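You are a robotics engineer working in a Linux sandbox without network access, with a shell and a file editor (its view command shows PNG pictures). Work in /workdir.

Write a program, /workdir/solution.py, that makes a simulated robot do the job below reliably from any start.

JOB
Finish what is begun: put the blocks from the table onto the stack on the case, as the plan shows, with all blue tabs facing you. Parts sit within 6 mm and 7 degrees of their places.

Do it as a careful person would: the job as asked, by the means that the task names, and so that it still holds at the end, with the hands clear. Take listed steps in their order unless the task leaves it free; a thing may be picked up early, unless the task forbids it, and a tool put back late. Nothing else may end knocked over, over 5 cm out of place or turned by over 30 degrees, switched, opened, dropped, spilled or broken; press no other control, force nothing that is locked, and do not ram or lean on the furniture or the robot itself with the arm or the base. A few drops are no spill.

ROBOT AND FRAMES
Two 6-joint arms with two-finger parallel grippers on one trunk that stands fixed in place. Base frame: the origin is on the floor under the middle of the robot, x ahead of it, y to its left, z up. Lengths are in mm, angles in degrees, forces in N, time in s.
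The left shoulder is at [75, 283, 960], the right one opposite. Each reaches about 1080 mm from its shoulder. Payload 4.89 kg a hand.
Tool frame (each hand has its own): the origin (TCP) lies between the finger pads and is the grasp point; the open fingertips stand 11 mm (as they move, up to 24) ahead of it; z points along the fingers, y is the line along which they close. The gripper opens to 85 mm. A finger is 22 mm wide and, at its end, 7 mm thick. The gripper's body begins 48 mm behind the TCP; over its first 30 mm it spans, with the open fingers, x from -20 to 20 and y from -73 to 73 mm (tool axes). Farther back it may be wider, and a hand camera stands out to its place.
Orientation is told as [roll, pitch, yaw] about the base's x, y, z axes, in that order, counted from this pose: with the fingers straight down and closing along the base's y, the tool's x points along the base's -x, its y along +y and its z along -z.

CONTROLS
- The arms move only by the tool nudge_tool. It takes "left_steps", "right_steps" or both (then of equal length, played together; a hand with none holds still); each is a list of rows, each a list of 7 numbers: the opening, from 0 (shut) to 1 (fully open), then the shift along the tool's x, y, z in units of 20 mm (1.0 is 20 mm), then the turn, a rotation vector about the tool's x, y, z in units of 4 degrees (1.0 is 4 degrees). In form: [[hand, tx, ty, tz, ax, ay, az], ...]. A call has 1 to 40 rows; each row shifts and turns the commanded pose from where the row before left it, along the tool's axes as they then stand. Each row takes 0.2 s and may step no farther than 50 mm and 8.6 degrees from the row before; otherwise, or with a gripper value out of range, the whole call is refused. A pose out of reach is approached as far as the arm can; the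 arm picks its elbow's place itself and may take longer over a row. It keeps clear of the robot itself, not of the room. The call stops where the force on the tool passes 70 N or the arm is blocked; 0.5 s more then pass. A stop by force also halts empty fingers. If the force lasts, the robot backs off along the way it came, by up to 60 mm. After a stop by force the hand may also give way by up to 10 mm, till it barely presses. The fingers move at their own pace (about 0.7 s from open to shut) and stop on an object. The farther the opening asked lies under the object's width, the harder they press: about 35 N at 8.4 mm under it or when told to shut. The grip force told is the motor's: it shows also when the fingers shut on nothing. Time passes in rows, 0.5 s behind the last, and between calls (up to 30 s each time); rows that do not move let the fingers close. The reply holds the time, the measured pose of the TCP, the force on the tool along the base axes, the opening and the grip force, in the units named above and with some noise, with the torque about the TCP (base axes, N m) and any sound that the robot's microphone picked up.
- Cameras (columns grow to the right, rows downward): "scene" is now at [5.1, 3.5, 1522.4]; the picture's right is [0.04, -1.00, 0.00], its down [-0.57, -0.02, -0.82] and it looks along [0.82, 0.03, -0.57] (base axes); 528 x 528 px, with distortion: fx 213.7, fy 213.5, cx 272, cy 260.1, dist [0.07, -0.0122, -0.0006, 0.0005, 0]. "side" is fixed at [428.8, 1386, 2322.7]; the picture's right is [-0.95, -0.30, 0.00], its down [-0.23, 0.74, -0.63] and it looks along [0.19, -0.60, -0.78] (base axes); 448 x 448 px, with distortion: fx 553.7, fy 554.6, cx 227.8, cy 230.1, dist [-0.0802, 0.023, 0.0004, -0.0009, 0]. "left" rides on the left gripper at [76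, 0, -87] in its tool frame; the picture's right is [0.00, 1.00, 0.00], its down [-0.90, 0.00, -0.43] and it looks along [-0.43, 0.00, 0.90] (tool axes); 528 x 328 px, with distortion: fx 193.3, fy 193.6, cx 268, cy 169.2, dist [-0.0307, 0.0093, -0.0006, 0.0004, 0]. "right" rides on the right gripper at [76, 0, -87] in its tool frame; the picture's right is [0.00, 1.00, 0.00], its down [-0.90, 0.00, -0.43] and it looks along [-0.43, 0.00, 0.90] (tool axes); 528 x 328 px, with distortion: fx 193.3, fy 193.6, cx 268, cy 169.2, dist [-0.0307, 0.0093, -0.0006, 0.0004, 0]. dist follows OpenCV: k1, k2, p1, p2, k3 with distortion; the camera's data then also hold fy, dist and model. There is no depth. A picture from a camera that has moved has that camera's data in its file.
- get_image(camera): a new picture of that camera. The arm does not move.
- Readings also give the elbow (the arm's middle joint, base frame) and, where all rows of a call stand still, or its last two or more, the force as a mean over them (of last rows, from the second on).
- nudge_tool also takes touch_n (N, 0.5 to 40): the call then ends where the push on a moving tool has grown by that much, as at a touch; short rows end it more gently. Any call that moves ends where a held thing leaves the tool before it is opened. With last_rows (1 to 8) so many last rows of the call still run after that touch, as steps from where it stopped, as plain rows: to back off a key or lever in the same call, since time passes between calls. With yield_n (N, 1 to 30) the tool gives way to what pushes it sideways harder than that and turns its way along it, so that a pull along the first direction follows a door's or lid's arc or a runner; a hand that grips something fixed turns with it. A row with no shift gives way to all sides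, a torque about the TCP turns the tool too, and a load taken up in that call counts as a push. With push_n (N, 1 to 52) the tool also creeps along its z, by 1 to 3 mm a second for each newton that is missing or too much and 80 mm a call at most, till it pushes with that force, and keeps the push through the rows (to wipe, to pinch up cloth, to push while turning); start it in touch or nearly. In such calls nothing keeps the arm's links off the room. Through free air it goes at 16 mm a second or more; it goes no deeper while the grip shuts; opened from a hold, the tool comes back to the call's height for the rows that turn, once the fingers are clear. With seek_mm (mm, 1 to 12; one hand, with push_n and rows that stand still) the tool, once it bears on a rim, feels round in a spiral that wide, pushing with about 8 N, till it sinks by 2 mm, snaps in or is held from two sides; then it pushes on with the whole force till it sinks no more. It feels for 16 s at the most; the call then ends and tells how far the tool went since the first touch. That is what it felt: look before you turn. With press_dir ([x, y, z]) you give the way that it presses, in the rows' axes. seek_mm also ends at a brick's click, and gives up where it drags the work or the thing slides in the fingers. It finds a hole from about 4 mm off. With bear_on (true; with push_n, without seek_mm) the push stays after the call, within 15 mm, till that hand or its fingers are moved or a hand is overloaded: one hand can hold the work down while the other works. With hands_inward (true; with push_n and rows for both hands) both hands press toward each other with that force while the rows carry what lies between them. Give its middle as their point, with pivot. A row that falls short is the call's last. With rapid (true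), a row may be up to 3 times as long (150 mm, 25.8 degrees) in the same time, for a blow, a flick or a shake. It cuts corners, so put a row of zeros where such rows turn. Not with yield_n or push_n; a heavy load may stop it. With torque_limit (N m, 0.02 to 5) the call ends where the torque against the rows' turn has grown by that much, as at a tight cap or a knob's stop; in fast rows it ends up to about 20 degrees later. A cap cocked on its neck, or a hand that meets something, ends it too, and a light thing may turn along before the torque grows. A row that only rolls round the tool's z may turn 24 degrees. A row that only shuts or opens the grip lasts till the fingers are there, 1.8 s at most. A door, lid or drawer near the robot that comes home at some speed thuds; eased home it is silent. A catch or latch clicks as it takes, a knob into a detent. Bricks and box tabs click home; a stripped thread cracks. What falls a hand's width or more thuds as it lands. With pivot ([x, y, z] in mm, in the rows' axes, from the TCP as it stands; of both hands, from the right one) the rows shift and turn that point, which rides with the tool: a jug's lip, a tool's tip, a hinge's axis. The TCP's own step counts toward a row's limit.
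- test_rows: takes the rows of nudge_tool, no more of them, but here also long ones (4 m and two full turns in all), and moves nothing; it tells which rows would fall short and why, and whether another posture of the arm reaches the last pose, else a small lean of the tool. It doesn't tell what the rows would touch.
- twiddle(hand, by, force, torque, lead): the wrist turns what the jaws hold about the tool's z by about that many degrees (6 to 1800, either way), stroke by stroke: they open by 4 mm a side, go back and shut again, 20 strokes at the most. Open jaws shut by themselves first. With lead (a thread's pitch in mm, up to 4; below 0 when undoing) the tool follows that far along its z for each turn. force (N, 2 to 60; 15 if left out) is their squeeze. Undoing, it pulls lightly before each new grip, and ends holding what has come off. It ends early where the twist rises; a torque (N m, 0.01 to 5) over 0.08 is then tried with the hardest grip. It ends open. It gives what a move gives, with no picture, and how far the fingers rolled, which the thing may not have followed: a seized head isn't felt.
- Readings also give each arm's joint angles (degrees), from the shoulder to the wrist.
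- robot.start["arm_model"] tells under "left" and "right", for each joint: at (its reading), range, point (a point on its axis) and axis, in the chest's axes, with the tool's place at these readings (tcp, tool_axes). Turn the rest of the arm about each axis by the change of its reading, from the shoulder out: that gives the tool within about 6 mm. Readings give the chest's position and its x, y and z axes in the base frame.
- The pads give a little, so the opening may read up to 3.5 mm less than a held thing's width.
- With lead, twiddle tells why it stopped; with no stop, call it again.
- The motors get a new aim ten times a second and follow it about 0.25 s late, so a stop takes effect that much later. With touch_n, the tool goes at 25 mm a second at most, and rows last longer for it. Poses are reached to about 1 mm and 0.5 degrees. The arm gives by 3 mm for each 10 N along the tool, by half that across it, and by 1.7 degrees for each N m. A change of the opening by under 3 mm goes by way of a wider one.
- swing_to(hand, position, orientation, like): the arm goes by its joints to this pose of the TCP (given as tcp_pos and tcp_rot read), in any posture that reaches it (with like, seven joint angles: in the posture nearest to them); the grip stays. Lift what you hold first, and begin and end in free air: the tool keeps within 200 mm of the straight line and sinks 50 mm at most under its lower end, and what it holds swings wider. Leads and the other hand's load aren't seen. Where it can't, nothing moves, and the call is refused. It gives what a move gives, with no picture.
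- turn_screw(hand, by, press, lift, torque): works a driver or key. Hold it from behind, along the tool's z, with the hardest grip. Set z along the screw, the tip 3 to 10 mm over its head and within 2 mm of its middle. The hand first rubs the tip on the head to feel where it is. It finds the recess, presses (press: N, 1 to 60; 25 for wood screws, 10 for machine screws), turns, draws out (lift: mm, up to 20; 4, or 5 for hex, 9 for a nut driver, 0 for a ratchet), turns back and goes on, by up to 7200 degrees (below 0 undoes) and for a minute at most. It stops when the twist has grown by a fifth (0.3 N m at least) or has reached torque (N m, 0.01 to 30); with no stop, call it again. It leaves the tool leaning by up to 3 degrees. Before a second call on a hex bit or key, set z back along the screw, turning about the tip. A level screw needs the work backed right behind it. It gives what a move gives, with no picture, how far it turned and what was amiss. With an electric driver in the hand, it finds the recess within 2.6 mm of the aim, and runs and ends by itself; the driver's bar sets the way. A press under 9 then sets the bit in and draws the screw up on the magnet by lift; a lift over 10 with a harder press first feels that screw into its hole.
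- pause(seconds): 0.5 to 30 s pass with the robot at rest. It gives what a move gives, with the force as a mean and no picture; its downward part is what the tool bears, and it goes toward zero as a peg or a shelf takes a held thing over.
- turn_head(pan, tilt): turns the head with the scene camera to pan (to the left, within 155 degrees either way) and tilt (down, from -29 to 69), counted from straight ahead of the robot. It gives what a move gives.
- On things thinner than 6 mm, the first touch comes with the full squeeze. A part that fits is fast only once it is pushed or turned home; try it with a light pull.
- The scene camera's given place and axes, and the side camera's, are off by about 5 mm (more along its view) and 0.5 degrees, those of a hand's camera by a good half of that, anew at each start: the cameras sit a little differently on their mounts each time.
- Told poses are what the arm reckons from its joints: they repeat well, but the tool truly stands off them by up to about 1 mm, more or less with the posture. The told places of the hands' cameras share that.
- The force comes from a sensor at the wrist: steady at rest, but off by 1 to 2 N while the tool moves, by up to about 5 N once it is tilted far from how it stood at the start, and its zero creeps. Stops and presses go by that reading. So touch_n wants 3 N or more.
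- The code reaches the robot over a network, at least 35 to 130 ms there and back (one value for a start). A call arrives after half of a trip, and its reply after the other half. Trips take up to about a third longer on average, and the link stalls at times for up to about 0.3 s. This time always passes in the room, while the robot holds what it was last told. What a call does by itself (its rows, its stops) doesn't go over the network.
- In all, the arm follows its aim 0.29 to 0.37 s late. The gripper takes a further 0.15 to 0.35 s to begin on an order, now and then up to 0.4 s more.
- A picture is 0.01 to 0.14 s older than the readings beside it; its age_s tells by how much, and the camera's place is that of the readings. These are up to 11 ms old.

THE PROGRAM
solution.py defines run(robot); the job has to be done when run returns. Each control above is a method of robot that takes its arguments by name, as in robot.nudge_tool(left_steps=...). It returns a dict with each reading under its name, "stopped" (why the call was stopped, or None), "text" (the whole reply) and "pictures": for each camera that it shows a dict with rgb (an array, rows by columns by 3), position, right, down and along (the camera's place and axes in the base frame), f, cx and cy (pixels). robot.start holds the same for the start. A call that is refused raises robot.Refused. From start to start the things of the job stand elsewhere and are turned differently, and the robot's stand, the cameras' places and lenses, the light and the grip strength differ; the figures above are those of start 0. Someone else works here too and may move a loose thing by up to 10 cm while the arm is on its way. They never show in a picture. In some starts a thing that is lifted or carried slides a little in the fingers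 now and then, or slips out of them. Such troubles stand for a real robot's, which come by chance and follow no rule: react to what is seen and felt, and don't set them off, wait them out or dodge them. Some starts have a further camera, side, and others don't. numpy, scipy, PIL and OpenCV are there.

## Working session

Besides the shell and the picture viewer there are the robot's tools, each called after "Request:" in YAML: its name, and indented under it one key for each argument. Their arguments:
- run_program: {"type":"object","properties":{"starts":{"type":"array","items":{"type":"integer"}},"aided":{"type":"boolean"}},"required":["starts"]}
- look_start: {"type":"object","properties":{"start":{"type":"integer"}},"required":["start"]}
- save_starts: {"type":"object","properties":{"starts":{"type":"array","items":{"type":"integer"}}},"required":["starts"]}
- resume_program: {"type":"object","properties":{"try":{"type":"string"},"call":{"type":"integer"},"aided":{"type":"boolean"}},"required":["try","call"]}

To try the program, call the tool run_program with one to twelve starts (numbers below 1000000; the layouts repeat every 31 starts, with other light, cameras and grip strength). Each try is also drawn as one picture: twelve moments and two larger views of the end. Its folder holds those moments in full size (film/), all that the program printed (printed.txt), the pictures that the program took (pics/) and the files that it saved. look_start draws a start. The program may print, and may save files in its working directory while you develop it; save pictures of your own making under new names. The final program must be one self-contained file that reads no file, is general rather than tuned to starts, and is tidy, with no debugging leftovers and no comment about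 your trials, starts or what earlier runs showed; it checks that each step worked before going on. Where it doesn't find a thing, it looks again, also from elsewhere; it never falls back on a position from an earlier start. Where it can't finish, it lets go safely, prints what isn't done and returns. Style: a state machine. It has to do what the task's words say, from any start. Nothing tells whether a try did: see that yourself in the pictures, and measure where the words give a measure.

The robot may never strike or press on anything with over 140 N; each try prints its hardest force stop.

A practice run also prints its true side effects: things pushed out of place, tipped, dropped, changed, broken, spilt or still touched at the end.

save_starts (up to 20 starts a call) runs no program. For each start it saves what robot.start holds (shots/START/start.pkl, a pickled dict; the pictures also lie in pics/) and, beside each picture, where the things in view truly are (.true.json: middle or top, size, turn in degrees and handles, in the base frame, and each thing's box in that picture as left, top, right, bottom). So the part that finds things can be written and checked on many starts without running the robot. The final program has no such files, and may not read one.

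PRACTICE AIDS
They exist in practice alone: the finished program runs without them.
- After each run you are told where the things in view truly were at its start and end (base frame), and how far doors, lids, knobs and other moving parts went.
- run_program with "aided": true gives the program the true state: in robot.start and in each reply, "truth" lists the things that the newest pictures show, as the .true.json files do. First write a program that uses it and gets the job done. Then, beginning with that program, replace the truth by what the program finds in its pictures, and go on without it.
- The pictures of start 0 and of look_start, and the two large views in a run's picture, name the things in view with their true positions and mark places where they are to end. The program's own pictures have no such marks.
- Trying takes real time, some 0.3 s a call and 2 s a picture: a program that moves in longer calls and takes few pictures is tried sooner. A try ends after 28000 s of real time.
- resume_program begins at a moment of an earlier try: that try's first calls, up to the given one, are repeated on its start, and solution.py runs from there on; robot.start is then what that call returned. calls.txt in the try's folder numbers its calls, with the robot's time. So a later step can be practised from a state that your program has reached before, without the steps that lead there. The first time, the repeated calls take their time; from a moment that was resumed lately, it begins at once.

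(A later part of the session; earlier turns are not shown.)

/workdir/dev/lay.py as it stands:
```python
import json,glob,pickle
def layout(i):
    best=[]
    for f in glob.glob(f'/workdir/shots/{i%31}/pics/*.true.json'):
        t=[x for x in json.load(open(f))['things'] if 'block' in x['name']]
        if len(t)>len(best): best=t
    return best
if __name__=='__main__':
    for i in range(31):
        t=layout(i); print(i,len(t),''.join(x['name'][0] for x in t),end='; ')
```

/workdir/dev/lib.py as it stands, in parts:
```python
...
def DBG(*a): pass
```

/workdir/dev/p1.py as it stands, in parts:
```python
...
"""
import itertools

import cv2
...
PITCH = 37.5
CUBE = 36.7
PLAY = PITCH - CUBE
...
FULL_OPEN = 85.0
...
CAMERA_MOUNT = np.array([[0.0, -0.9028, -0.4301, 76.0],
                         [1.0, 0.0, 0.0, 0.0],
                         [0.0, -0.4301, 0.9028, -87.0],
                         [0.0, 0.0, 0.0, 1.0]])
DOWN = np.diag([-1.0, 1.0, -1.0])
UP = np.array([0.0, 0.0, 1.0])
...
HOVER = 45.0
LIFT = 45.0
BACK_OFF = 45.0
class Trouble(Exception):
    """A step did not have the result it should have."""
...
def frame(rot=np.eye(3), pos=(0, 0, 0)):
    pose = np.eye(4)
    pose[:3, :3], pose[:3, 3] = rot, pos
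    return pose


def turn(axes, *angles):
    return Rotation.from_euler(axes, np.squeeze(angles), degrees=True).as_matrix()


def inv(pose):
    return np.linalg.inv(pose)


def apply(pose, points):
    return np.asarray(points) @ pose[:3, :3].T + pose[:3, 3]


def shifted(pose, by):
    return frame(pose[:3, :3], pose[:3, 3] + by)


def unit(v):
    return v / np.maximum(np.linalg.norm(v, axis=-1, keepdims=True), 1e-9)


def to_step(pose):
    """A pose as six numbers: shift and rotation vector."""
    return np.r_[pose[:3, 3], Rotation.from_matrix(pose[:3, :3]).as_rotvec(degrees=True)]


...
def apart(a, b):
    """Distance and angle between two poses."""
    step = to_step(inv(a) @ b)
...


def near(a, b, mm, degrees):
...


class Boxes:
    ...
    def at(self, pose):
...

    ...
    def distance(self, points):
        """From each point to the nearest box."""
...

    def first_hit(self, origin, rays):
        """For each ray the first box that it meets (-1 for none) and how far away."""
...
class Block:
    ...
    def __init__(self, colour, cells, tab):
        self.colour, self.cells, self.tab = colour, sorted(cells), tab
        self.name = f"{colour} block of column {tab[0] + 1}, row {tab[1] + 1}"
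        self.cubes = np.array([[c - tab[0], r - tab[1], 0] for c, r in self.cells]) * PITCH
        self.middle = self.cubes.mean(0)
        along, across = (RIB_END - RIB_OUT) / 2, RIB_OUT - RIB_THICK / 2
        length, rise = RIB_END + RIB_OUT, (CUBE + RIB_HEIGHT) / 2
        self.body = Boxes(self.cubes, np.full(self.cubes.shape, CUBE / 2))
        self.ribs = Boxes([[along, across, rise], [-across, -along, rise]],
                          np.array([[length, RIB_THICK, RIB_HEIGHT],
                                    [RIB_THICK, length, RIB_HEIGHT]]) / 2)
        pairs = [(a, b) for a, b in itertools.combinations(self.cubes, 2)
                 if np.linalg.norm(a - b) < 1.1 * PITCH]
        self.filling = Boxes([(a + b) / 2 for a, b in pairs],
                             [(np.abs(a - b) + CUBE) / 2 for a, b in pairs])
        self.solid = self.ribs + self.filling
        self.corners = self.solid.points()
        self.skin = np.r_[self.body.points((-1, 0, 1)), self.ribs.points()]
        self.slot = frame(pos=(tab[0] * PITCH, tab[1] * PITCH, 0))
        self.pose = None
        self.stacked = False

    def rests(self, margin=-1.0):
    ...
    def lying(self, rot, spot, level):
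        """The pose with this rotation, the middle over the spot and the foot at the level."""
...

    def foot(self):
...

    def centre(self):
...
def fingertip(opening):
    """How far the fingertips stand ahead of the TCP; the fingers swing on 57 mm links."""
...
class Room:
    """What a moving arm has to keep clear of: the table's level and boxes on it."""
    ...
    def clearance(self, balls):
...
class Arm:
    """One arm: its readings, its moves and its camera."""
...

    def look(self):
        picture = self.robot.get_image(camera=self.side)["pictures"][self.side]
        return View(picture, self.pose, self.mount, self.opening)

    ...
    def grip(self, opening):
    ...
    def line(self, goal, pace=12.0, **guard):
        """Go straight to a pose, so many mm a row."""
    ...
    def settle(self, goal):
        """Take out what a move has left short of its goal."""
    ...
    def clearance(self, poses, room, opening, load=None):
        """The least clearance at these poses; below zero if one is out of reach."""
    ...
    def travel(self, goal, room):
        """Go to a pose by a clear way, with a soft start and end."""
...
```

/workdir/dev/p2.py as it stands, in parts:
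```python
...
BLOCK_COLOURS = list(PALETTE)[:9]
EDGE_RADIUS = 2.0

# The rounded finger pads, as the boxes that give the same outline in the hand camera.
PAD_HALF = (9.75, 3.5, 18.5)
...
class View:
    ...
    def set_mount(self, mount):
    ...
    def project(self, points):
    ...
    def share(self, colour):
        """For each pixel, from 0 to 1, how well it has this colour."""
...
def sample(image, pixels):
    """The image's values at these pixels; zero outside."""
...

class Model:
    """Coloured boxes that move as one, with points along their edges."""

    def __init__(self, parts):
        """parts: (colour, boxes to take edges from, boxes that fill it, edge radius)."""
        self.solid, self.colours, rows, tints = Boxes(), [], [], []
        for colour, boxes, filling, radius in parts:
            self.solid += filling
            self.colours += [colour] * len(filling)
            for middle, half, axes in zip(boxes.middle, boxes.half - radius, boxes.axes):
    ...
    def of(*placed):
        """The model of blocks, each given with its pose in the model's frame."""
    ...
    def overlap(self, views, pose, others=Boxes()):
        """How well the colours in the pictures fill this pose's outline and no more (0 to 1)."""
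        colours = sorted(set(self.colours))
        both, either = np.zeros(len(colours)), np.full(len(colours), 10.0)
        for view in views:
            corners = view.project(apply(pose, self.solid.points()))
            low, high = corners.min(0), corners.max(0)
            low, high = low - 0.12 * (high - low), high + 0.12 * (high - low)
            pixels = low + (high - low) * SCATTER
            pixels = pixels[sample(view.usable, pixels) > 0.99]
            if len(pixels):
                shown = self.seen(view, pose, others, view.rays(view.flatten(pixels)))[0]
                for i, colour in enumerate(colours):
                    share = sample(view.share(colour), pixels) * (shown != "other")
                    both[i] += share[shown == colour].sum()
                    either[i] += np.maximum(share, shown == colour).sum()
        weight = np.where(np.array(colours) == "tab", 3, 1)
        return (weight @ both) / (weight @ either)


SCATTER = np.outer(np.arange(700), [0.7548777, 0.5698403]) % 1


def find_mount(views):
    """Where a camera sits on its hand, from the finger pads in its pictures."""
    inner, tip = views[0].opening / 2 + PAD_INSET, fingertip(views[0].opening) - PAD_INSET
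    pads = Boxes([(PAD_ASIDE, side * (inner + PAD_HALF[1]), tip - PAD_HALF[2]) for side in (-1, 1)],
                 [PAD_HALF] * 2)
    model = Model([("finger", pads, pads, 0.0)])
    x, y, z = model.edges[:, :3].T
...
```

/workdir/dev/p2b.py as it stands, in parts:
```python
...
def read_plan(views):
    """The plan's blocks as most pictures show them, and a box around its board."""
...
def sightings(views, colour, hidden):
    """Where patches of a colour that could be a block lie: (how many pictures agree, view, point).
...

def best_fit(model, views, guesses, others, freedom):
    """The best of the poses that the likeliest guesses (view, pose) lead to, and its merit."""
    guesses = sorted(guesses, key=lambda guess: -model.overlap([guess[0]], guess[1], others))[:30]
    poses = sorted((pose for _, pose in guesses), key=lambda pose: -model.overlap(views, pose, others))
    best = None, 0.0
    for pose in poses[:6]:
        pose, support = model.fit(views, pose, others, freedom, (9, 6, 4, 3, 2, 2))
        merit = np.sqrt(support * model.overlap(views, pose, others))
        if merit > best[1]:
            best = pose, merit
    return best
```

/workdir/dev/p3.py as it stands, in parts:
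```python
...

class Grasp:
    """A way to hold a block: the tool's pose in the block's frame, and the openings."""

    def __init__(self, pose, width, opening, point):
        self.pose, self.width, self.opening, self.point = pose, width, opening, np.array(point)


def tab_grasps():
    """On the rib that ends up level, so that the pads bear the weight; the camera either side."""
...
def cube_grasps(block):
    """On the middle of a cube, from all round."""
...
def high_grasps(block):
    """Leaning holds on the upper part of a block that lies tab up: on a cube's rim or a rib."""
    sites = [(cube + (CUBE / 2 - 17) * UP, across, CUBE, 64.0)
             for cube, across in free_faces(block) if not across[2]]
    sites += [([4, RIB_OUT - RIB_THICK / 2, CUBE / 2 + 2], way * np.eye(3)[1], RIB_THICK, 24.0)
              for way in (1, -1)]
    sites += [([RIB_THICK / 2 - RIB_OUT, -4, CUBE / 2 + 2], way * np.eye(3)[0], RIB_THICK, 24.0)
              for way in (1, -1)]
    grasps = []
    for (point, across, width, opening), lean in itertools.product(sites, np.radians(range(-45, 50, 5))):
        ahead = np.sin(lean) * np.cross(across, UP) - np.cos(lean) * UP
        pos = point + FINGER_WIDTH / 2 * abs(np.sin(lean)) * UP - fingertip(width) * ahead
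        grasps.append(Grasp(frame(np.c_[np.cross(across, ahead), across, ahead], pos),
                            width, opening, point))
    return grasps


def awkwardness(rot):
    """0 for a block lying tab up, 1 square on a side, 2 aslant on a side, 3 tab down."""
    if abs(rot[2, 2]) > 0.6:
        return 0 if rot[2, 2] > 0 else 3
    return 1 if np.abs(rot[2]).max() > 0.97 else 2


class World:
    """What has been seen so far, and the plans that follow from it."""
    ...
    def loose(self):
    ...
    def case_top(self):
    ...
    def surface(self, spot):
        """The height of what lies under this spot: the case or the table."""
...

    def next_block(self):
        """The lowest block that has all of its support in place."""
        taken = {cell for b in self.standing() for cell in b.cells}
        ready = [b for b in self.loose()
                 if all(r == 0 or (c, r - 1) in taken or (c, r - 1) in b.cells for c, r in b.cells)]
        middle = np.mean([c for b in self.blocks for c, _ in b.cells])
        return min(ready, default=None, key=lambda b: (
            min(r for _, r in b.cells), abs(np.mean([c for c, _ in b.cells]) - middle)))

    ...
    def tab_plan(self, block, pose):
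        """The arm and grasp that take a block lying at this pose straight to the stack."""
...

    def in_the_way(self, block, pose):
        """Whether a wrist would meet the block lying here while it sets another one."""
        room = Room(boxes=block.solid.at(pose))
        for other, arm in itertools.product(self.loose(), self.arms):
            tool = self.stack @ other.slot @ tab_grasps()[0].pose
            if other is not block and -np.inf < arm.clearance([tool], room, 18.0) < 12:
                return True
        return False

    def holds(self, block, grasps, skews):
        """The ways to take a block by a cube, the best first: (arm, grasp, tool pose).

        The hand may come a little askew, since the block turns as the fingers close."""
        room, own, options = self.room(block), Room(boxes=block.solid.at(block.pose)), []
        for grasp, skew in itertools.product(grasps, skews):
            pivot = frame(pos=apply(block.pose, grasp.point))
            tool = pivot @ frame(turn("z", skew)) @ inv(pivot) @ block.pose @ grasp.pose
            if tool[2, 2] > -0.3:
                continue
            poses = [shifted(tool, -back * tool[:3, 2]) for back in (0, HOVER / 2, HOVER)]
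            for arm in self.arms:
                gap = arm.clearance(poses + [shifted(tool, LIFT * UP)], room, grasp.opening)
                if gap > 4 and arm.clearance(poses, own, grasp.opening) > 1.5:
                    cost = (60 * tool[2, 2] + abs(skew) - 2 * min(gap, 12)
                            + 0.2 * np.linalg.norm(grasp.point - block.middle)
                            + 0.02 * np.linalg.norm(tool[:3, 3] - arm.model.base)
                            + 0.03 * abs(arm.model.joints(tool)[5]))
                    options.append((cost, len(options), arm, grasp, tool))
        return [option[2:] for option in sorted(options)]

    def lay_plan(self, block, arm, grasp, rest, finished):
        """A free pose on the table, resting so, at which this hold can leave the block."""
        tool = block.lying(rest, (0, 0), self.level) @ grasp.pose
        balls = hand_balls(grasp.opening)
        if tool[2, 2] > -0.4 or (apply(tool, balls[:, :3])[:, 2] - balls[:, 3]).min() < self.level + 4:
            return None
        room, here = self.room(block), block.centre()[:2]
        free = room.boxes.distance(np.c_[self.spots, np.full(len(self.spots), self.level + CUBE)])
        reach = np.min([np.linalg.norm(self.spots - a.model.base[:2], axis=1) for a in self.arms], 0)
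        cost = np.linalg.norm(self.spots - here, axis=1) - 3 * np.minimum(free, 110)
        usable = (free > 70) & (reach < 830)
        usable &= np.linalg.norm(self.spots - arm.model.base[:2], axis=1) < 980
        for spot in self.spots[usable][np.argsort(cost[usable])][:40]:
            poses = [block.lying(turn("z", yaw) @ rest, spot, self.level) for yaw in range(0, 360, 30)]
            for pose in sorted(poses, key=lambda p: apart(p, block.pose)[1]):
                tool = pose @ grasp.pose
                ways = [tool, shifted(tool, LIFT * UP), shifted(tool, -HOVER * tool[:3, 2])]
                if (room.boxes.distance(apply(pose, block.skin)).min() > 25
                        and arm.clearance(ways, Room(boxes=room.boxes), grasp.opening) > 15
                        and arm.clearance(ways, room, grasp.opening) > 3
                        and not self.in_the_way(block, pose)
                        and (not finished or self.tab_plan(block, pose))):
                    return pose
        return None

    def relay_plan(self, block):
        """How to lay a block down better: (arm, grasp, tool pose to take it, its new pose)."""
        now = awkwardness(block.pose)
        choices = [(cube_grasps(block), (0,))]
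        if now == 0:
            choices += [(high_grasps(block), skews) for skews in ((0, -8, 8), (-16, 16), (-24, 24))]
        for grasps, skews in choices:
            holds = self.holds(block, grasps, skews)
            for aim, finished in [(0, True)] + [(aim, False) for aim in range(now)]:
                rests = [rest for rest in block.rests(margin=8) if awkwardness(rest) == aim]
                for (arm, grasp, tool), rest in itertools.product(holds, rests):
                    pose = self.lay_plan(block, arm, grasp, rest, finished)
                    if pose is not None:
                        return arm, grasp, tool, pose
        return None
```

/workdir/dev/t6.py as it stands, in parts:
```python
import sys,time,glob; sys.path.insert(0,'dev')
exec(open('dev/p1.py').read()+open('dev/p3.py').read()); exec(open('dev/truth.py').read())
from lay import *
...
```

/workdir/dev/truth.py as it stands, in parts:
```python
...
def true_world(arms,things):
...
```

View /workdir/view/a.png

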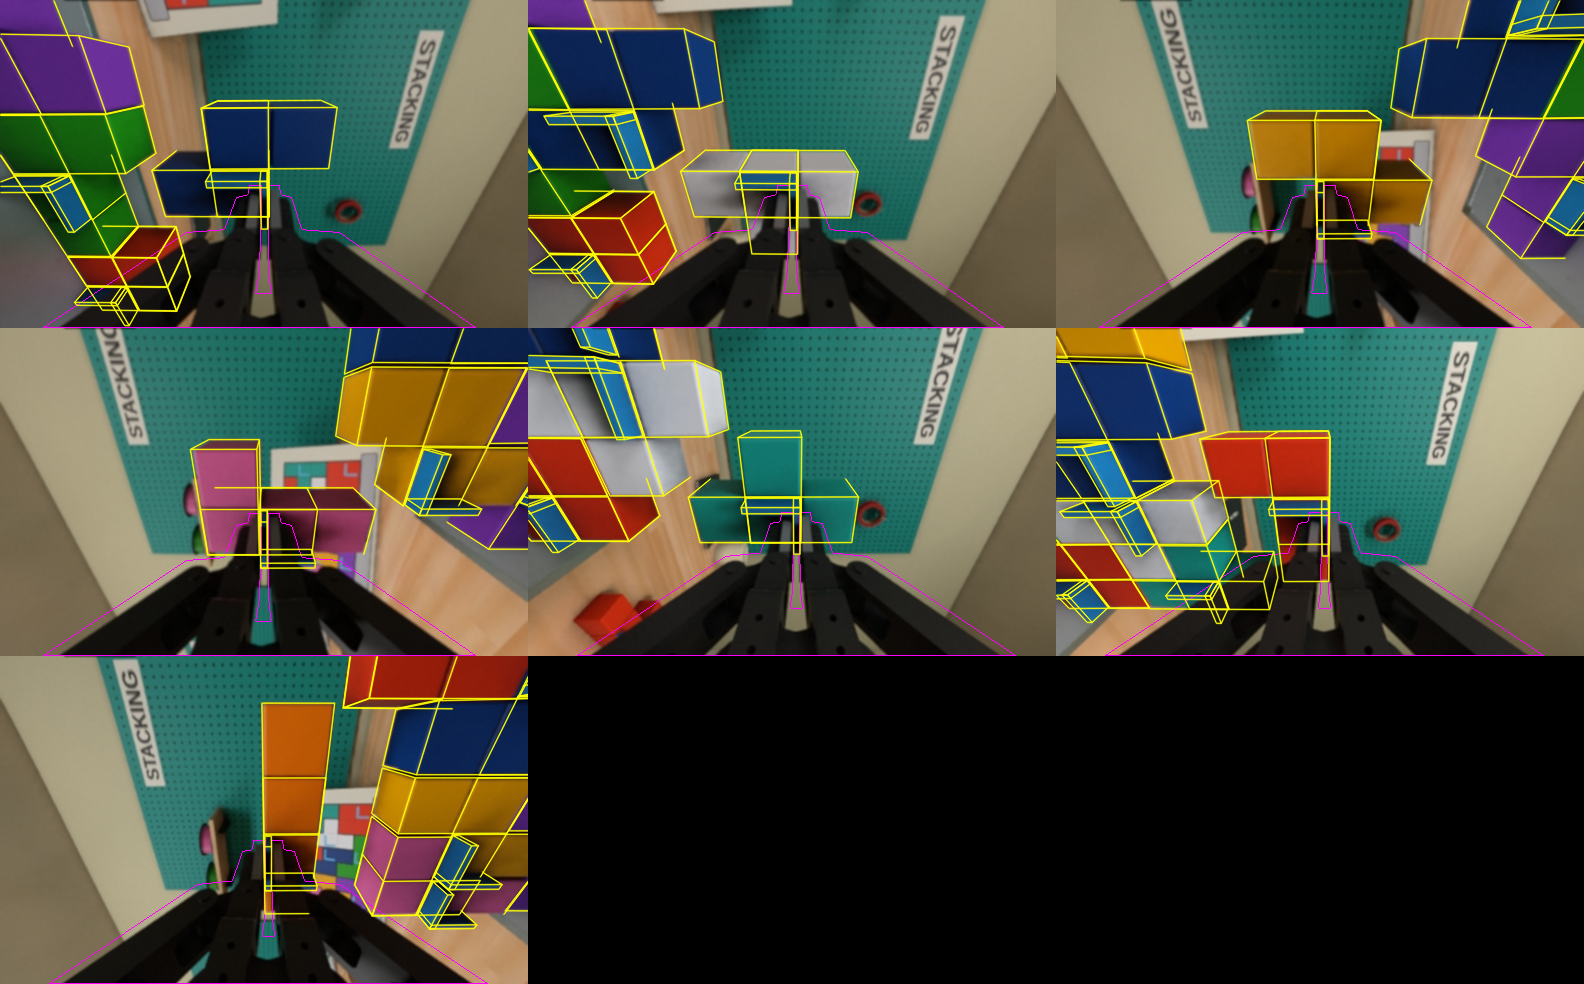

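```bash
cd /workdir && python - <<'E'
p=open('dev/p1.py').read()
p=p.replace('''        self.pose = None
        self.stacked = False
''','''        self.model = Model.of((self, frame()))
        self.pose = None
        self.stacked = False
''')
p=p.replace('''    def look(self):
''','''    def look(self):
        self.rest(1)
''')
p=p.replace("import itertools\n","import collections\nimport itertools\n")
open('dev/p1.py','w').write(p)

p=open('dev/p2.py').read()
p=p.replace('''        return (weight @ both) / (weight @ either)


SCATTER = np.outer(np.arange(700), [0.7548777, 0.5698403]) % 1
''','''        return (weight @ both) / (weight @ either)

    def best_fit(self, views, poses, others, freedom, axes=np.eye(3), tries=6):
        """The best fit that the likeliest of these poses lead to."""
        if len(poses) > tries:
            poses = sorted(poses, key=lambda pose: -self.overlap(views, pose, others))[:tries]
        best = Fit(None, 0.0)
        for pose in poses:
            pose, support = self.fit(views, pose, others, freedom, (9, 6, 4, 3, 2, 2), axes)
            best = better(best, Fit(pose, np.sqrt(support * self.overlap(views, pose, others))))
        return best
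''')
p=p.replace('''class Model:
''','''Fit = collections.namedtuple("Fit", "pose merit")


def better(*fits):
    return max(fits, key=lambda fit: fit.merit)


class Model:
''')
p=p.replace('''EDGE_RADIUS = 2.0
''','''EDGE_RADIUS = 2.0
SCATTER = np.outer(np.arange(700), [0.7548777, 0.5698403]) % 1
''')
open('dev/p2.py','w').write(p)
p=open('dev/p2b.py').read()
p=p[:p.index('\n\ndef best_fit')]
open('dev/p2b.py','w').write(p)

p=open('dev/p3.py').read()
p=p.replace('''class Grasp:
    """A way to hold a block: the tool's pose in the block's frame, and the openings."""

    def __init__(self, pose, width, opening, point):
        self.pose, self.width, self.opening, self.point = pose, width, opening, np.array(point)
''','''# A way to hold a block: the tool's pose in the block's frame, the width between the
# fingers, the opening to come with, and the point that they close on.
Grasp = collections.namedtuple("Grasp", "pose width opening point")

# One handling of a block: the tool takes it at the pose "entry" (in the block's frame)
# and lays it down at "target", or stacks it if that is None.
Move = collections.namedtuple("Move", "block arm grasp entry target")
''')
p=p.replace("width, opening, point))","width, opening, np.array(point)))")
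i=p.index('    def next_block'); j=p.index('    def holds')
p=p[:i]+'''    def move_stack(self, stack):
        for block in self.standing():
            block.pose = stack @ inv(self.stack) @ block.pose
        self.stack = stack

    def order(self):
        """The loose blocks in the order of stacking: from below, and from the middle outward."""
        middle, order = np.mean([c for b in self.blocks for c, _ in b.cells]), []
        while True:
            taken = {cell for b in self.standing() + order for cell in b.cells}
            ready = [b for b in self.loose() if b not in order
                     and all(r == 0 or (c, r - 1) in taken.union(b.cells) for c, r in b.cells)]
            if not ready:
                return order
            order.append(min(ready, key=lambda b: (b.bottom, abs(b.column - middle))))

    def before(self, block):
        return list(itertools.takewhile(lambda other: other is not block, self.order()))

    def spread(self, block):
        """How far aside to set a block, to leave room for those that go in between two others."""
        tight = []
        for other in self.blocks:
            lower = {cell for b in self.blocks if b is not other and b.bottom <= other.bottom
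                     for cell in b.cells}
            tight += [c for c, r in other.cells
                      if r == other.bottom > 0 and {(c - 1, r), (c + 1, r)} <= lower]
        return 0.5 * (block.column - np.median(tight) - 0.4) if tight else 0.0

    def way_down(self, block):
        """The stages of a block's way into its place, each as (height, shift to the side).

        At each height the block comes to the top edge of a neighbour, and at zero to rest."""
        edges = []
        for (c, r), other in itertools.product(block.cells, self.standing()):
            places = apply(inv(self.stack) @ other.pose, other.cubes)[:, 0]
            edges += [((r2 - r + 1) * PITCH, c - c2, x - c2 * PITCH)
                      for (c2, r2), x in zip(other.cells, places) if abs(c2 - c) == 1 and r2 >= r
                      and (c2, r2 + 1) not in other.cells and (c, r - 1) not in block.cells]
        want, stages = self.spread(block), []
        low, high = want - 4, want + 4
        for height in sorted({edge[0] for edge in edges}, reverse=True):
            low = max([low] + [x - PLAY for h, side, x in edges if h == height and side > 0])
            high = min([high] + [x + PLAY for h, side, x in edges if h == height and side < 0])
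            lean = sum({side for h, side, _ in edges if h == height})
            stages.append((height, (low + high) / 2 + lean * abs(high - low) / 4))
        gap = min(0.3, (high - low) / 2)
        return stages + [(0.0, np.clip(want, low + gap, high - gap))]

    def place(self, block, height=0.0, aside=0.0):
        return self.stack @ block.slot @ frame(pos=(aside, height, 0))

    def reaches_place(self, block, arm, grasp):
        tool = self.place(block) @ grasp.pose
        poses = [tool, shifted(tool, 110 * UP), shifted(tool, -BACK_OFF * tool[:3, 2])]
        return arm.clearance(poses, self.room(*self.blocks), grasp.opening) > 4

    def stack_move(self, block, pose):
        """The move that takes a block lying at this pose to the stack when its turn has come."""
        if pose[2, 2] < 0.9 or self.in_the_way(block, pose):
            return None
        room, options = self.room(block), []
        for other in self.before(block):
            room.boxes += other.solid.at(self.place(other))
        inward = np.mean([b.column for b in self.blocks]) - block.tab[0]
        for arm, grasp in itertools.product(self.arms, tab_grasps()):
            tool = pose @ grasp.pose
            gap = arm.clearance([tool, shifted(tool, LIFT * UP)], room, grasp.opening)
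            if gap > 7 and self.reaches_place(block, arm, grasp):
                sees_stack = grasp.pose[0, 0] * inward > 0
                cost = np.linalg.norm(tool[:3, 3] - arm.model.base) - 5 * min(gap, 20) - 40 * sees_stack
                options.append((cost, len(options), Move(block, arm, grasp, grasp.pose, None)))
        return min(options)[2] if options else None

    def in_the_way(self, block, pose):
        """Whether a block lying here hinders the stacking of those before it."""
        room = Room(boxes=block.solid.at(pose))
        for other in self.before(block):
            place, grasp = self.place(other), tab_grasps()[0]
            gaps = [arm.clearance([place @ grasp.pose], room, grasp.opening) for arm in self.arms]
            gaps.append(room.boxes.distance(apply(place, other.skin)).min())
            if any(-np.inf < gap < 12 for gap in gaps):
                return True
        return False

'''+p[j:]
p=p.replace('''"""The ways to take a block by a cube, the best first: (arm, grasp, tool pose).''','''"""The ways to take a block with one of these grasps, the best first.''')
p=p.replace('''options.append((cost, len(options), arm, grasp, tool))
        return [option[2:] for option in sorted(options)]''','''move = Move(block, arm, grasp, inv(block.pose) @ tool, None)
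                    options.append((cost, len(options), move))
        return [option[2] for option in sorted(options)]''')
p=p.replace('''    def lay_plan(self, block, arm, grasp, rest, finished):
        """A free pose on the table, resting so, at which this hold can leave the block."""
''','''    def free_pose(self, move, rest, ready):
        """A free pose on the table, resting so, at which this hold can leave its block.

        ready: the block has to go to the stack from there without more ado."""
        block, arm, grasp = move[:3]
''')
p=p.replace('''                        and not self.in_the_way(block, pose)
                        and (not finished or self.tab_plan(block, pose))):''','''                        and (not ready or self.stack_move(block, pose))):''')
p=p[:p.index('    def relay_plan')]+'''    def lay_move(self, holds, worst):
        """The first of these holds that can lay its block down well, or less awkwardly than this."""
        for aim, ready in [(0, True)] + [(aim, False) for aim in range(worst)]:
            for move in holds:
                for rest in move.block.steady:
                    target = self.free_pose(move, rest, ready) if awkwardness(rest) == aim else None
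                    if target is not None:
                        return move._replace(target=target)
        return None

    def relay_move(self, block):
        """A move that lays a block down better than it lies."""
        now = awkwardness(block.pose)
        choices = [(cube_grasps(block), (0,))]
        if now == 0:
            choices += [(high_grasps(block), skews) for skews in ((0, -8, 8), (-16, 16), (-24, 24))]
        moves = (self.lay_move(self.holds(block, *choice), now) for choice in choices)
        return next(filter(None, moves), None)
'''
p=p.replace("return 1 if np.abs(rot[2]).max() > 0.97 else 2","return 1 if np.abs(rot[2, :3]).max() > 0.97 else 2")
open('dev/p3.py','w').write(p)
p=open('dev/p1.py').read()
p=p.replace('''        self.cubes = np.array(''','''        self.column = np.mean([c for c, _ in cells])
        self.bottom = min(r for _, r in cells)
        self.cubes = np.array(''').replace('''        self.model = Model.of''','''        self.steady = self.rests(margin=8)
        self.model = Model.of''')
open('dev/p1.py','w').write(p)
E
cat > dev/p3b.py <<'E'


# ---------------------------------------------------------------- finding things

UPRIGHT = turn("xz", 90, -90)
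ANY_TURN = Rotation.random(700, random_state=0).as_matrix()

# How freely a fit may shift along x, y, z and turn about them.
FREE = [20, 20, 20, 10, 10, 10]
RESTING = [20, 20, 3, 0.05, 0.05, 20]
STANDING = [20, 20, 20, 0.01, 0.01, 10]
UNTURNED = [10, 10, 10, 0.01, 0.01, 0.01]
BETWEEN_PADS = [10, 1, 10, 0.01, 15, 0.01]

# Merits of a fit.
SURE = 0.58
LIKELY = 0.45


def find_stack(world, views):
    """Find the stack's frame, from its lowest blocks if it is not where it was."""
    if not world.standing() or not track_stack(world, views, STANDING):
        rots = [turn("z", yaw) @ UPRIGHT for yaw in range(-60, 61, 15)]
        best = Fit(None, 0.3)
        for block in (b for b in world.blocks if b.bottom == 0):
            poses = [frame(rot, point - rot @ block.middle) @ inv(block.slot)
                     for _, _, point in sightings(views, block.colour, world.board)[:6] for rot in rots]
            best = better(best, Model.of((block, block.slot)).best_fit(views, poses, world.board, STANDING))
        if best.pose is None:
            raise Trouble("the stack is not to be seen")
        world.stack = best.pose
        world.level = world.level or world.case_top()
        for block in world.blocks:
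            block.stacked, block.pose = False, None
        check_stack(world, views)
        if not world.standing() or not track_stack(world, views, STANDING):
            raise Trouble("the stack does not match the plan")
    check_stack(world, views)


def track_stack(world, views, freedom=UNTURNED):
    """Fit the standing blocks as one, and tell whether they were found."""
    standing = world.standing()
    model = Model.of(*((b, inv(world.stack) @ b.pose) for b in standing))
    stack, support = model.fit(views, world.stack, world.room(*standing).boxes, freedom, (9, 6, 4, 3, 2, 2))
    DBG('track', to_step(inv(world.stack) @ stack), round(support, 2))
    if support > 0.35:
        world.move_stack(stack)
    return support > 0.35


def check_stack(world, views, blocks=None):
    """See which blocks stand in the stack, and note those that are not where they should be."""
    for block in blocks or [b for b in world.blocks if b.stacked or b.pose is None]:
        believed = block.pose if block.stacked else world.place(block)
        poses = [believed @ frame(turn("y", yaw)) for yaw in (0, -12, 12)]
        pose, merit = block.model.best_fit(views, poses, world.room(block).boxes, FREE)
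        DBG('check', block.colour, pose is not None and to_step(inv(believed) @ pose), round(merit, 2))
        block.stacked = merit > LIKELY and near(pose, world.place(block), 18, 25)
        if not block.stacked:
            block.pose = None
        else:
            block.pose = believed if near(pose, believed, 3.5, 4) else pose


def find_level(world, views):
    """The table's height, roughly, from the blocks that lie on it."""
    heights = [point[2] - CUBE / 2 for block in world.loose()
               for votes, _, point in sightings(views, block.colour, world.board)[:3] if votes > 1.5]
    return np.median(heights or [world.level])


def refit(world, block, views, poses):
    """The best fit of a loose block near these poses; level, unless it clearly leans."""
    others = world.room(block).boxes
    fit = block.model.best_fit(views, poses, others, RESTING)
    if fit.pose is not None:
        leaning = block.model.best_fit(views, [fit.pose], others, FREE)
        if leaning.merit > fit.merit + 0.02 and apart(fit.pose, leaning.pose)[1] > 3:
            return leaning
    return fit


def guesses(world, block, views):
    """Sets of poses that a loose block may have, the commonest first."""
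    if block.pose is not None:
        yield [block.pose]
    others = world.room(block).boxes
    seen, rests = sightings(views, block.colour, others), block.rests()

    def likeliest(options):
        options.sort(key=lambda option: -block.model.overlap([option[0]], option[1], others))
        return [pose for _, pose in options[:60]]

    for group in (rests[:1], rests[1:]):
        options = []
        for (_, view, point), rest, level in itertools.product(seen, group, (world.level, world.case_top())):
            height = apply(block.lying(rest, point, level), block.middle)[2]
            stretch = (height - view.eye[2]) / (point - view.eye)[2]
            spot = view.eye + stretch * (point - view.eye)
            if 0.6 < stretch < 1.4 and world.surface(spot) == level:
                options += [(view, block.lying(turn("z", yaw) @ rest, spot, level))
                            for yaw in range(0, 360, 15)]
        yield likeliest(options)
    aloft = [(view, point) for _, view, point in seen if 0 < point[2] - world.level < 320]
    yield likeliest([(view, frame(rot, point - rot @ block.middle))
                     for view, point in aloft[:4] for rot in ANY_TURN])


def find_block(world, block, views):
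    """The pose of a loose block, or None."""
    best = Fit(None, LIKELY)
    for poses in guesses(world, block, views):
        best = better(best, refit(world, block, views, poses))
        DBG('find', block.colour, len(poses), round(best.merit, 2))
        if best.merit > SURE:
            break
    return best.pose


def find_hold(world, arm, view):
    """The pose of the block in a hand; it may have slid or turned between the pads."""
    block, axes = arm.load, view.tool[:3, :3]
    others, believed = world.room(block).boxes, view.tool @ inv(arm.grasp)
    pads = view.tool @ frame(pos=(0, 0, fingertip(view.opening) - 6))
    poses = [pads @ frame(turn("y", angle), (x, 0, z)) @ inv(pads) @ believed
             for x, z, angle in itertools.product((-7, 0, 7), (-5, 0, 5, 10), range(-30, 31, 10))]
    steady = block.model.best_fit([view], [believed], others, UNTURNED)
    slid = block.model.best_fit([view], poses, others, BETWEEN_PADS, axes, tries=4)
    slid = better(slid, block.model.best_fit([view], [believed], others, BETWEEN_PADS, axes))
    DBG('hold', *[(f.pose is not None and to_step(inv(believed) @ f.pose), round(f.merit, 2)) for f in (steady, slid)])
    if better(steady, slid).merit < LIKELY:
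        raise Trouble(f"the {block.name} is not to be seen in the hand")
    if steady.merit > slid.merit or steady.merit > LIKELY and near(steady.pose, slid.pose, 2, 2.5):
        return steady.pose
    return slid.pose


def find_spots(world, views):
    """Points of the table that are well away from its edges and from foreign things."""
    grid = np.mgrid[300:1400:25, -1100:1100:25].astype(float)
    points = np.c_[grid.reshape(2, -1).T, np.full(grid[0].size, world.level)]
    boxes, wood, looks = world.room().boxes, 0, 0
    for view in views:
        pixels = view.project(points)
        shown = sample(view.usable, pixels) * (boxes.first_hit(view.eye, unit(points - view.eye))[0] < 0)
        wood, looks = wood + shown * sample(view.share("wood"), pixels), looks + shown
    table = (wood > 0.4 * looks) | (boxes.distance(points) < np.where(looks > 0.5, 20, 70))
    labels, _ = ndimage.label(ndimage.distance_transform_edt(table.reshape(grid[0].shape), 25) >= 100)
    return grid[:, labels == np.bincount(labels.ravel(), minlength=2)[1:].argmax() + 1].T
E
cat > dev/p4.py <<'E'


# ---------------------------------------------------------------- the job

# Where the left hand looks from (pitch, x, y, z), mirrored for the right one, and how
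# these places shift (x, y, z) each time that something has not been found.
VIEWPOINTS = [(0, 700, 480, 1100), (-42, 880, 420, 1100), (-42, 860, 130, 1100),
              (0, 780, 130, 1100), (-40, 640, 110, 1080)]
VIEW_SHIFTS = [(0, 0, 0), (120, 50, -20), (-60, -70, 30), (60, 140, -30), (100, -110, 20)]
PARKING = (0, 520, 520, 1080)

# A block is set right if it is farther from its place than this (mm, degrees).
CROOKED = (5.0, 5.5)
MOST_TROUBLES = 14
MOST_MOVES = 9


def viewpoint(arm, pitch, x, y, z):
    return frame(turn("y", pitch) @ DOWN, (x, arm.sign * y, z))


class Job:
    """The state machine: each state does one step, checks it and returns the next state."""

    def __init__(self, robot):
        readings = dict(robot.start)
        self.failures = (Trouble, robot.Refused)
        self.arms = [Arm(robot, side, readings) for side in ("left", "right")]
        self.world = World(self.arms)
        self.move = None
        self.moves = collections.Counter()
        self.troubles = 0
        self.fruitless = 0

    def run(self):
        state = self.survey
        while state is not None:
            try:
                state = state()
            except self.failures as trouble:
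                print(f"{state.__name__}: {trouble}")
                self.troubles += 1
                state = self.recover if self.troubles <= MOST_TROUBLES + 2 else self.give_up

    # States

    def survey(self):
        """Look over the table; find the plan, the stack and the loose blocks."""
        world, views = self.world, []
        shift = VIEW_SHIFTS[self.fruitless % len(VIEW_SHIFTS)]
        self.fruitless += 1
        for arm in self.arms:
            views += self.look_from(arm, [viewpoint(arm, pitch, *np.add(place, shift))
                                          for pitch, *place in VIEWPOINTS])
        if not world.standing():
            world.blocks, world.board = read_plan(views)
        find_stack(world, views)
        if all(block.pose is None for block in world.loose()) and not len(world.spots):
            world.level = find_level(world, views)
        for block in world.loose():
            block.pose = find_block(world, block, views)
        missing = [block.name for block in world.loose() if block.pose is None]
        if missing and self.fruitless < len(VIEW_SHIFTS):
            raise Trouble("not found: the " + "; the ".join(missing))
        feet = [block.foot() for block in world.loose() if block.pose is not None]
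        if feet and not len(world.spots):
            world.level = np.median(feet)
        world.spots = find_spots(world, views)
        return self.choose

    def choose(self):
        """Decide on the next move: set a block right, lay one ready, or stack one."""
        world = self.world
        if self.troubles > MOST_TROUBLES:
            return self.give_up
        found = [b for b in world.order() if b.pose is not None]
        moves = itertools.chain(
            (world.straighten_move(b) for b in self.crooked() if self.moves[b] < MOST_MOVES - 4),
            (world.relay_move(b) for b in found
             if self.moves[b] < MOST_MOVES - 1 and not world.stack_move(b, b.pose)),
            (world.stack_move(b, b.pose) for b in found
             if self.moves[b] < MOST_MOVES and not world.before(b)))
        self.move = next(filter(None, moves), None)
        if self.move:
            return self.approach
        if not world.loose():
            return self.inspect
        return self.survey if self.fruitless < len(VIEW_SHIFTS) else self.give_up

    def approach(self):
        """Bring the hand before the block and see exactly how it lies."""
        block, arm, grasp, entry, _ = self.move
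        planned = block.pose
        self.make_way(arm)
        arm.asked = grasp.opening
        arm.travel(planned @ entry @ frame(pos=(0, 0, -HOVER)), self.world.room())
        self.sight(arm, block)
        return self.take if near(block.pose, planned, 9, 6) else self.choose

    def take(self):
        """Close the fingers on the block."""
        block, arm, grasp, entry, _ = self.move
        tool = block.pose @ entry
        self.moves[block] += 1
        if (arm.line(tool @ frame(pos=(0, 0, 10 - HOVER)), 5, touch_n=6)
                or arm.line(tool, 4, touch_n=6) and not near(arm.pose, tool, 3, 3)):
            raise Trouble(f"the fingers met something on their way to the {block.name}")
        arm.grip(0)
        if not self.holding():
            arm.grip(grasp.opening)
            raise Trouble(f"the fingers missed the {block.name}")
        arm.load, arm.grasp = block, grasp.pose
        was_stacked, block.stacked = block.stacked, False
        return self.straighten if was_stacked else self.lift

    def lift(self):
        """Lift the block and see how it hangs; lay it down again if the hold is poor."""
        block, arm, grasp, _, target = self.move
        origin = block.pose
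        arm.shift(LIFT * UP, 9)
        self.measure()
        if target is not None:
            return self.lay
        if near(arm.grasp, grasp.pose, 5, 10):
            return self.carry
        self.move = self.move._replace(target=origin)
        return self.lay

    def lay(self):
        """Lay the block down on the table."""
        world, (block, arm, grasp, _, target) = self.world, self.move
        room = world.room(block)
        for _ in range(3):
            hold = arm.grasp
            if target is None or arm.clearance([target @ hold], room, grasp.opening) < 2:
                move = world.lay_move([self.move._replace(grasp=grasp._replace(pose=hold))], 4)
                if move is None:
                    raise Trouble(f"there is no place to lay down the {block.name}")
                target = move.target
            arm.travel(shifted(target @ hold, LIFT * UP), room)
            self.measure()
            if near(arm.grasp, hold, 4, 4):
                break
        tool = target @ arm.grasp
        arm.line(shifted(tool, (LIFT - 5) * UP))
        if not arm.line(shifted(tool, 6 * UP), 5, touch_n=5):
            arm.line(shifted(tool, -8 * UP), 1, touch_n=4)
        if self.holding() and arm.pose[2, 3] > tool[2, 3] + 12:
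            spot = apply(target, block.middle)[:2]
            world.spots = world.spots[np.linalg.norm(world.spots - spot, axis=1) > 130]
            raise Trouble(f"something lies where the {block.name} was to go")
        self.let_go(arm, grasp.opening)
        block.pose = target
        self.sight(arm, block)
        self.fruitless = 0
        return self.choose

    def carry(self):
        """Stand the block up and bring it over its place."""
        world, (block, arm) = self.world, self.move[:2]
        height, aside = world.way_down(block)[0]
        arm.travel(world.place(block, height + 20, aside) @ arm.grasp, world.room(block))
        return self.lower

    def lower(self):
        """Lower the block past its neighbours' edges, feeling for the gap if it lands on one."""
        block, arm = self.move[:2]
        stages, dodged = self.world.way_down(block), 0.0
        for (top, aside), (bottom, _) in zip(stages, stages[1:]):
            self.align(top + 7, aside + dodged)
            for dodge in (0, 0.9, -0.9, 1.8, -1.8, 2.8, -2.8):
                if dodge:
                    arm.shift(5 * UP)
                    self.align(self.height(), aside + dodged + dodge)
                if not arm.shift((bottom + 7 - self.height()) * UP, 2.5, touch_n=4):
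                    dodged += dodge
                    break
            else:
                raise Trouble(f"the {block.name} does not go into its place")
        self.align(4, stages[-1][1] + dodged / 2)
        return self.seat

    def straighten(self):
        """Raise a crooked block a little and bring it over its place."""
        self.move.arm.shift(2 * UP)
        self.align(2, self.world.way_down(self.move.block)[-1][1])
        return self.seat

    def seat(self):
        """Go down in small steps until the stack bears the block."""
        block, arm = self.move[:2]
        hanging = arm.rest(4)[2]
        arm.shift((1.0 - self.height()) * UP, 1.5)
        while arm.rest()[2] - hanging < 2 and self.holding():
            if self.height() < -6:
                raise Trouble(f"nothing bears the {block.name}")
            arm.shift(-0.7 * UP)
        return self.release

    def release(self):
        """Let go, back off and see that the block stands."""
        block, arm = self.move[:2]
        block.pose, block.stacked = arm.pose @ inv(arm.grasp), True
        self.let_go(arm, 13)
        self.sight(arm, block)
        self.fruitless = 0
        return self.choose

    def inspect(self):
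        """Look at the whole stack from the front."""
        world = self.world
        x, y, _ = np.mean([block.centre() for block in world.blocks], 0)
        arm = self.arms[0 if y > 0 else 1]
        top = max(apply(block.pose, block.corners)[:, 2].max() for block in world.blocks)
        known = self.crooked()
        find_stack(world, self.look_from(arm, [viewpoint(arm, -50, x - 130, arm.sign * y + aside, top + 30)
                                               for aside in (-90, 0, 90)]))
        return self.choose if world.loose() or set(self.crooked()) - set(known) else self.finish

    def recover(self):
        """Get the hand clear; lay down what it still holds, or else look again."""
        if self.move is None:
            return self.survey if self.fruitless < len(VIEW_SHIFTS) else self.give_up
        block, arm = self.move[:2]
        if arm.load and self.holding():
            boxes = self.world.room(block).boxes
            for _ in range(5):
                skin = apply(arm.pose @ inv(arm.grasp), block.skin)
                if min(boxes.distance(skin).min(), skin[:, 2].min() - self.world.level - CUBE) < 16:
                    arm.shift(25 * UP, 5, touch_n=10)
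            self.move = self.move._replace(target=None)
            return self.lay
        if arm.load:
            print(f"the {block.name} has slipped out of the fingers")
            block.pose = None
        self.move = None
        self.let_go(arm, max(arm.asked, 13))
        return self.survey

    def give_up(self):
        """Set down what a hand still holds on whatever is under it."""
        for arm in (arm for arm in self.arms if arm.load):
            try:
                arm.shift((self.world.level - arm.pose[2, 3]) * UP, 3, touch_n=4)
                self.let_go(arm, self.move.grasp.opening)
            except self.failures as trouble:
                print(f"give_up: {trouble}")
        return self.finish

    def finish(self):
        """Take the hands away and tell what is not done."""
        for arm in self.arms:
            try:
                self.make_way(arm)
            except self.failures as trouble:
                print(f"finish: {trouble}")
        undone = ([f"the {block.name} is not on the stack" for block in self.world.loose()]
                  + [f"the {block.name} stands crooked" for block in self.crooked()]
                  + ["the plan was not read"] * (not self.world.blocks))
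        print("Not done: " + "; ".join(undone) if undone else "The stack stands as the plan shows.")

    # Steps that the states share

    def crooked(self):
        world = self.world
        return [b for b in world.standing() if not near(b.pose @ frame(pos=b.middle),
                                                        world.place(b) @ frame(pos=b.middle), *CROOKED)]

    def make_way(self, arm):
        """Park the other arm."""
        for other in self.arms:
            if other is not arm and not near(other.pose, viewpoint(other, *PARKING), 10, 4):
                other.travel(viewpoint(other, *PARKING), self.world.room())

    def look_from(self, arm, poses):
        """Pictures from those of the poses that the open hand can get to."""
        self.make_way(arm)
        arm.asked, room, views = FULL_OPEN, self.world.room(), []
        for pose in poses:
            if arm.clearance([pose], room, FULL_OPEN) > 20:
                arm.travel(pose, room)
                views.append(arm.look())
        if views and arm.mount is CAMERA_MOUNT:
            arm.mount = find_mount(views)
            for view in views:
                view.set_mount(arm.mount)
        return views

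    def sight(self, arm, block):
        """Measure the block that is before the empty hand."""
        world, views = self.world, [arm.look()]
        if block.stacked:
            block.stacked = False
            track_stack(world, views)
            block.stacked = True
            check_stack(world, views, [block])
        else:
            poses = [shifted(block.pose, (x, y, 0)) for x, y in itertools.product((0, -8, 8), repeat=2)]
            pose, merit = refit(world, block, views, poses)
            DBG('sight', block.colour, pose is not None and to_step(inv(block.pose) @ pose), round(merit, 2))
            block.pose = pose if merit > SURE else None
        if block.pose is None:
            raise Trouble(f"the {block.name} is not where it was")

    def holding(self):
        arm = self.move.arm
        arm.rest(2)
        return abs(arm.opening - self.move.grasp.width) < 0.1 * self.move.grasp.width + 2.2

    def measure(self):
        """See how the block sits in the fingers, and return the picture."""
        block, arm = self.move[:2]
        if not self.holding():
            raise Trouble(f"the {block.name} is no longer held")
        view = arm.look()
        block.pose = find_hold(self.world, arm, view)
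        arm.grasp = inv(block.pose) @ view.tool
        return view

    def height(self):
        """How far the held block is above its place."""
        block, arm = self.move[:2]
        return (arm.pose @ inv(arm.grasp))[2, 3] - self.world.place(block)[2, 3]

    def align(self, height, aside):
        """Measure the held block and the stack in one picture, and bring it over its place."""
        block, arm = self.move[:2]
        if not track_stack(self.world, [self.measure()]):
            raise Trouble("the stack is not where it was")
        arm.settle(self.world.place(block, height, aside) @ arm.grasp)

    def let_go(self, arm, opening):
        arm.grip(opening)
        arm.load = None
        goal = arm.pose @ frame(pos=(0, 0, -BACK_OFF))
        if arm.clearance([goal], self.world.room(), opening) > 0:
            arm.line(goal, 9)


def run(robot):
    Job(robot).run()
E
python - <<'E'
p=open('/workdir/dev/p3.py').read()
p=p.replace('''    def in_the_way(self''','''    def straighten_move(self, block):
        """The move that takes a block by its tab where it stands in the stack."""
        arms = sorted(self.arms, key=lambda arm: -arm.sign * block.pose[1, 3])
        for arm, grasp in itertools.product(arms, tab_grasps()):
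            if (arm.clearance([block.pose @ grasp.pose], self.room(block), grasp.opening) > -1
                    and self.reaches_place(block, arm, grasp)):
                return Move(block, arm, grasp, grasp.pose, None)
        return None

    def in_the_way(self''')
open('/workdir/dev/p3.py','w').write(p)
E
cat > dev/t4.py <<'E'
exec(open('dev/lib.py').read())
class Rb: start=pickle.load(open('shots/0/start.pkl','rb'))
rd=dict(Rb.start); arms=[Arm(Rb,s,rd) for s in ('left','right')]
for i in range(31):
    w=true_world(arms,layout(i)); print(i,end=': ')
    for b in w.order():
        if not w.stack_move(b,b.pose):
            t=time.time(); m=w.relay_move(b)
            if m: b.pose=m.target
            print(b.colour,m and m.grasp.opening,round(time.time()-t,1),end='; ')
print()
for b in w.order():
    s=w.way_down(b); print(b.colour,round(w.spread(b),2),np.array(s).round(1).tolist()); b.stacked=True; b.pose=w.place(b,0,s[-1][1])
E
python dev/t4.py
```

```text
0: red 24.0 0.3; 1: red 62.0 0.1; 2: red 24.0 0.3; 3: blue 62.0 0.1; 4: 5: 6: red 24.0 0.3; 7: red 62.0 0.1; 8: blue 62.0 0.1; red 64.0 0.3; 9: red 62.0 0.1; 10: red 62.0 0.1; 11: teal 24.0 0.5; 12: 13: red 62.0 0.1; 14: red 62.0 0.1; 15: red 24.0 0.3; orange 62.0 0.3; 16: teal 64.0 0.3; 17: teal 62.0 0.1; 18: yellow 62.0 0.2; 19: red 62.0 0.1; 20: red 62.0 0.1; orange 62.0 0.1; 21: red 62.0 0.1; orange 62.0 0.3; 22: blue 62.0 0.1; orange 62.0 0.1; 23: teal 62.0 0.1; 24: orange 62.0 0.3; 25: red 62.0 0.1; 26: teal 62.0 0.1; 27: red 62.0 0.1; 28: 29: blue 62.0 0.1; teal 62.0 0.1; 30: 
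blue -0.45 [[37.5, 2.5], [0.0, -0.2]]
white 0.42 [[75.0, 3.1], [37.5, -0.5], [0.0, 0.4]]
yellow -1.45 [[75.0, -4.0], [37.5, -4.0], [0.0, -1.4]]
pink -2.08 [[75.0, -4.7], [37.5, -4.7], [0.0, -2.1]]
teal 1.18 [[37.5, 3.8], [0.0, 1.2]]
red 0.18 [[37.5, 0.1], [0.0, 0.2]]
orange -1.45 [[37.5, -3.8], [0.0, -1.4]]
```

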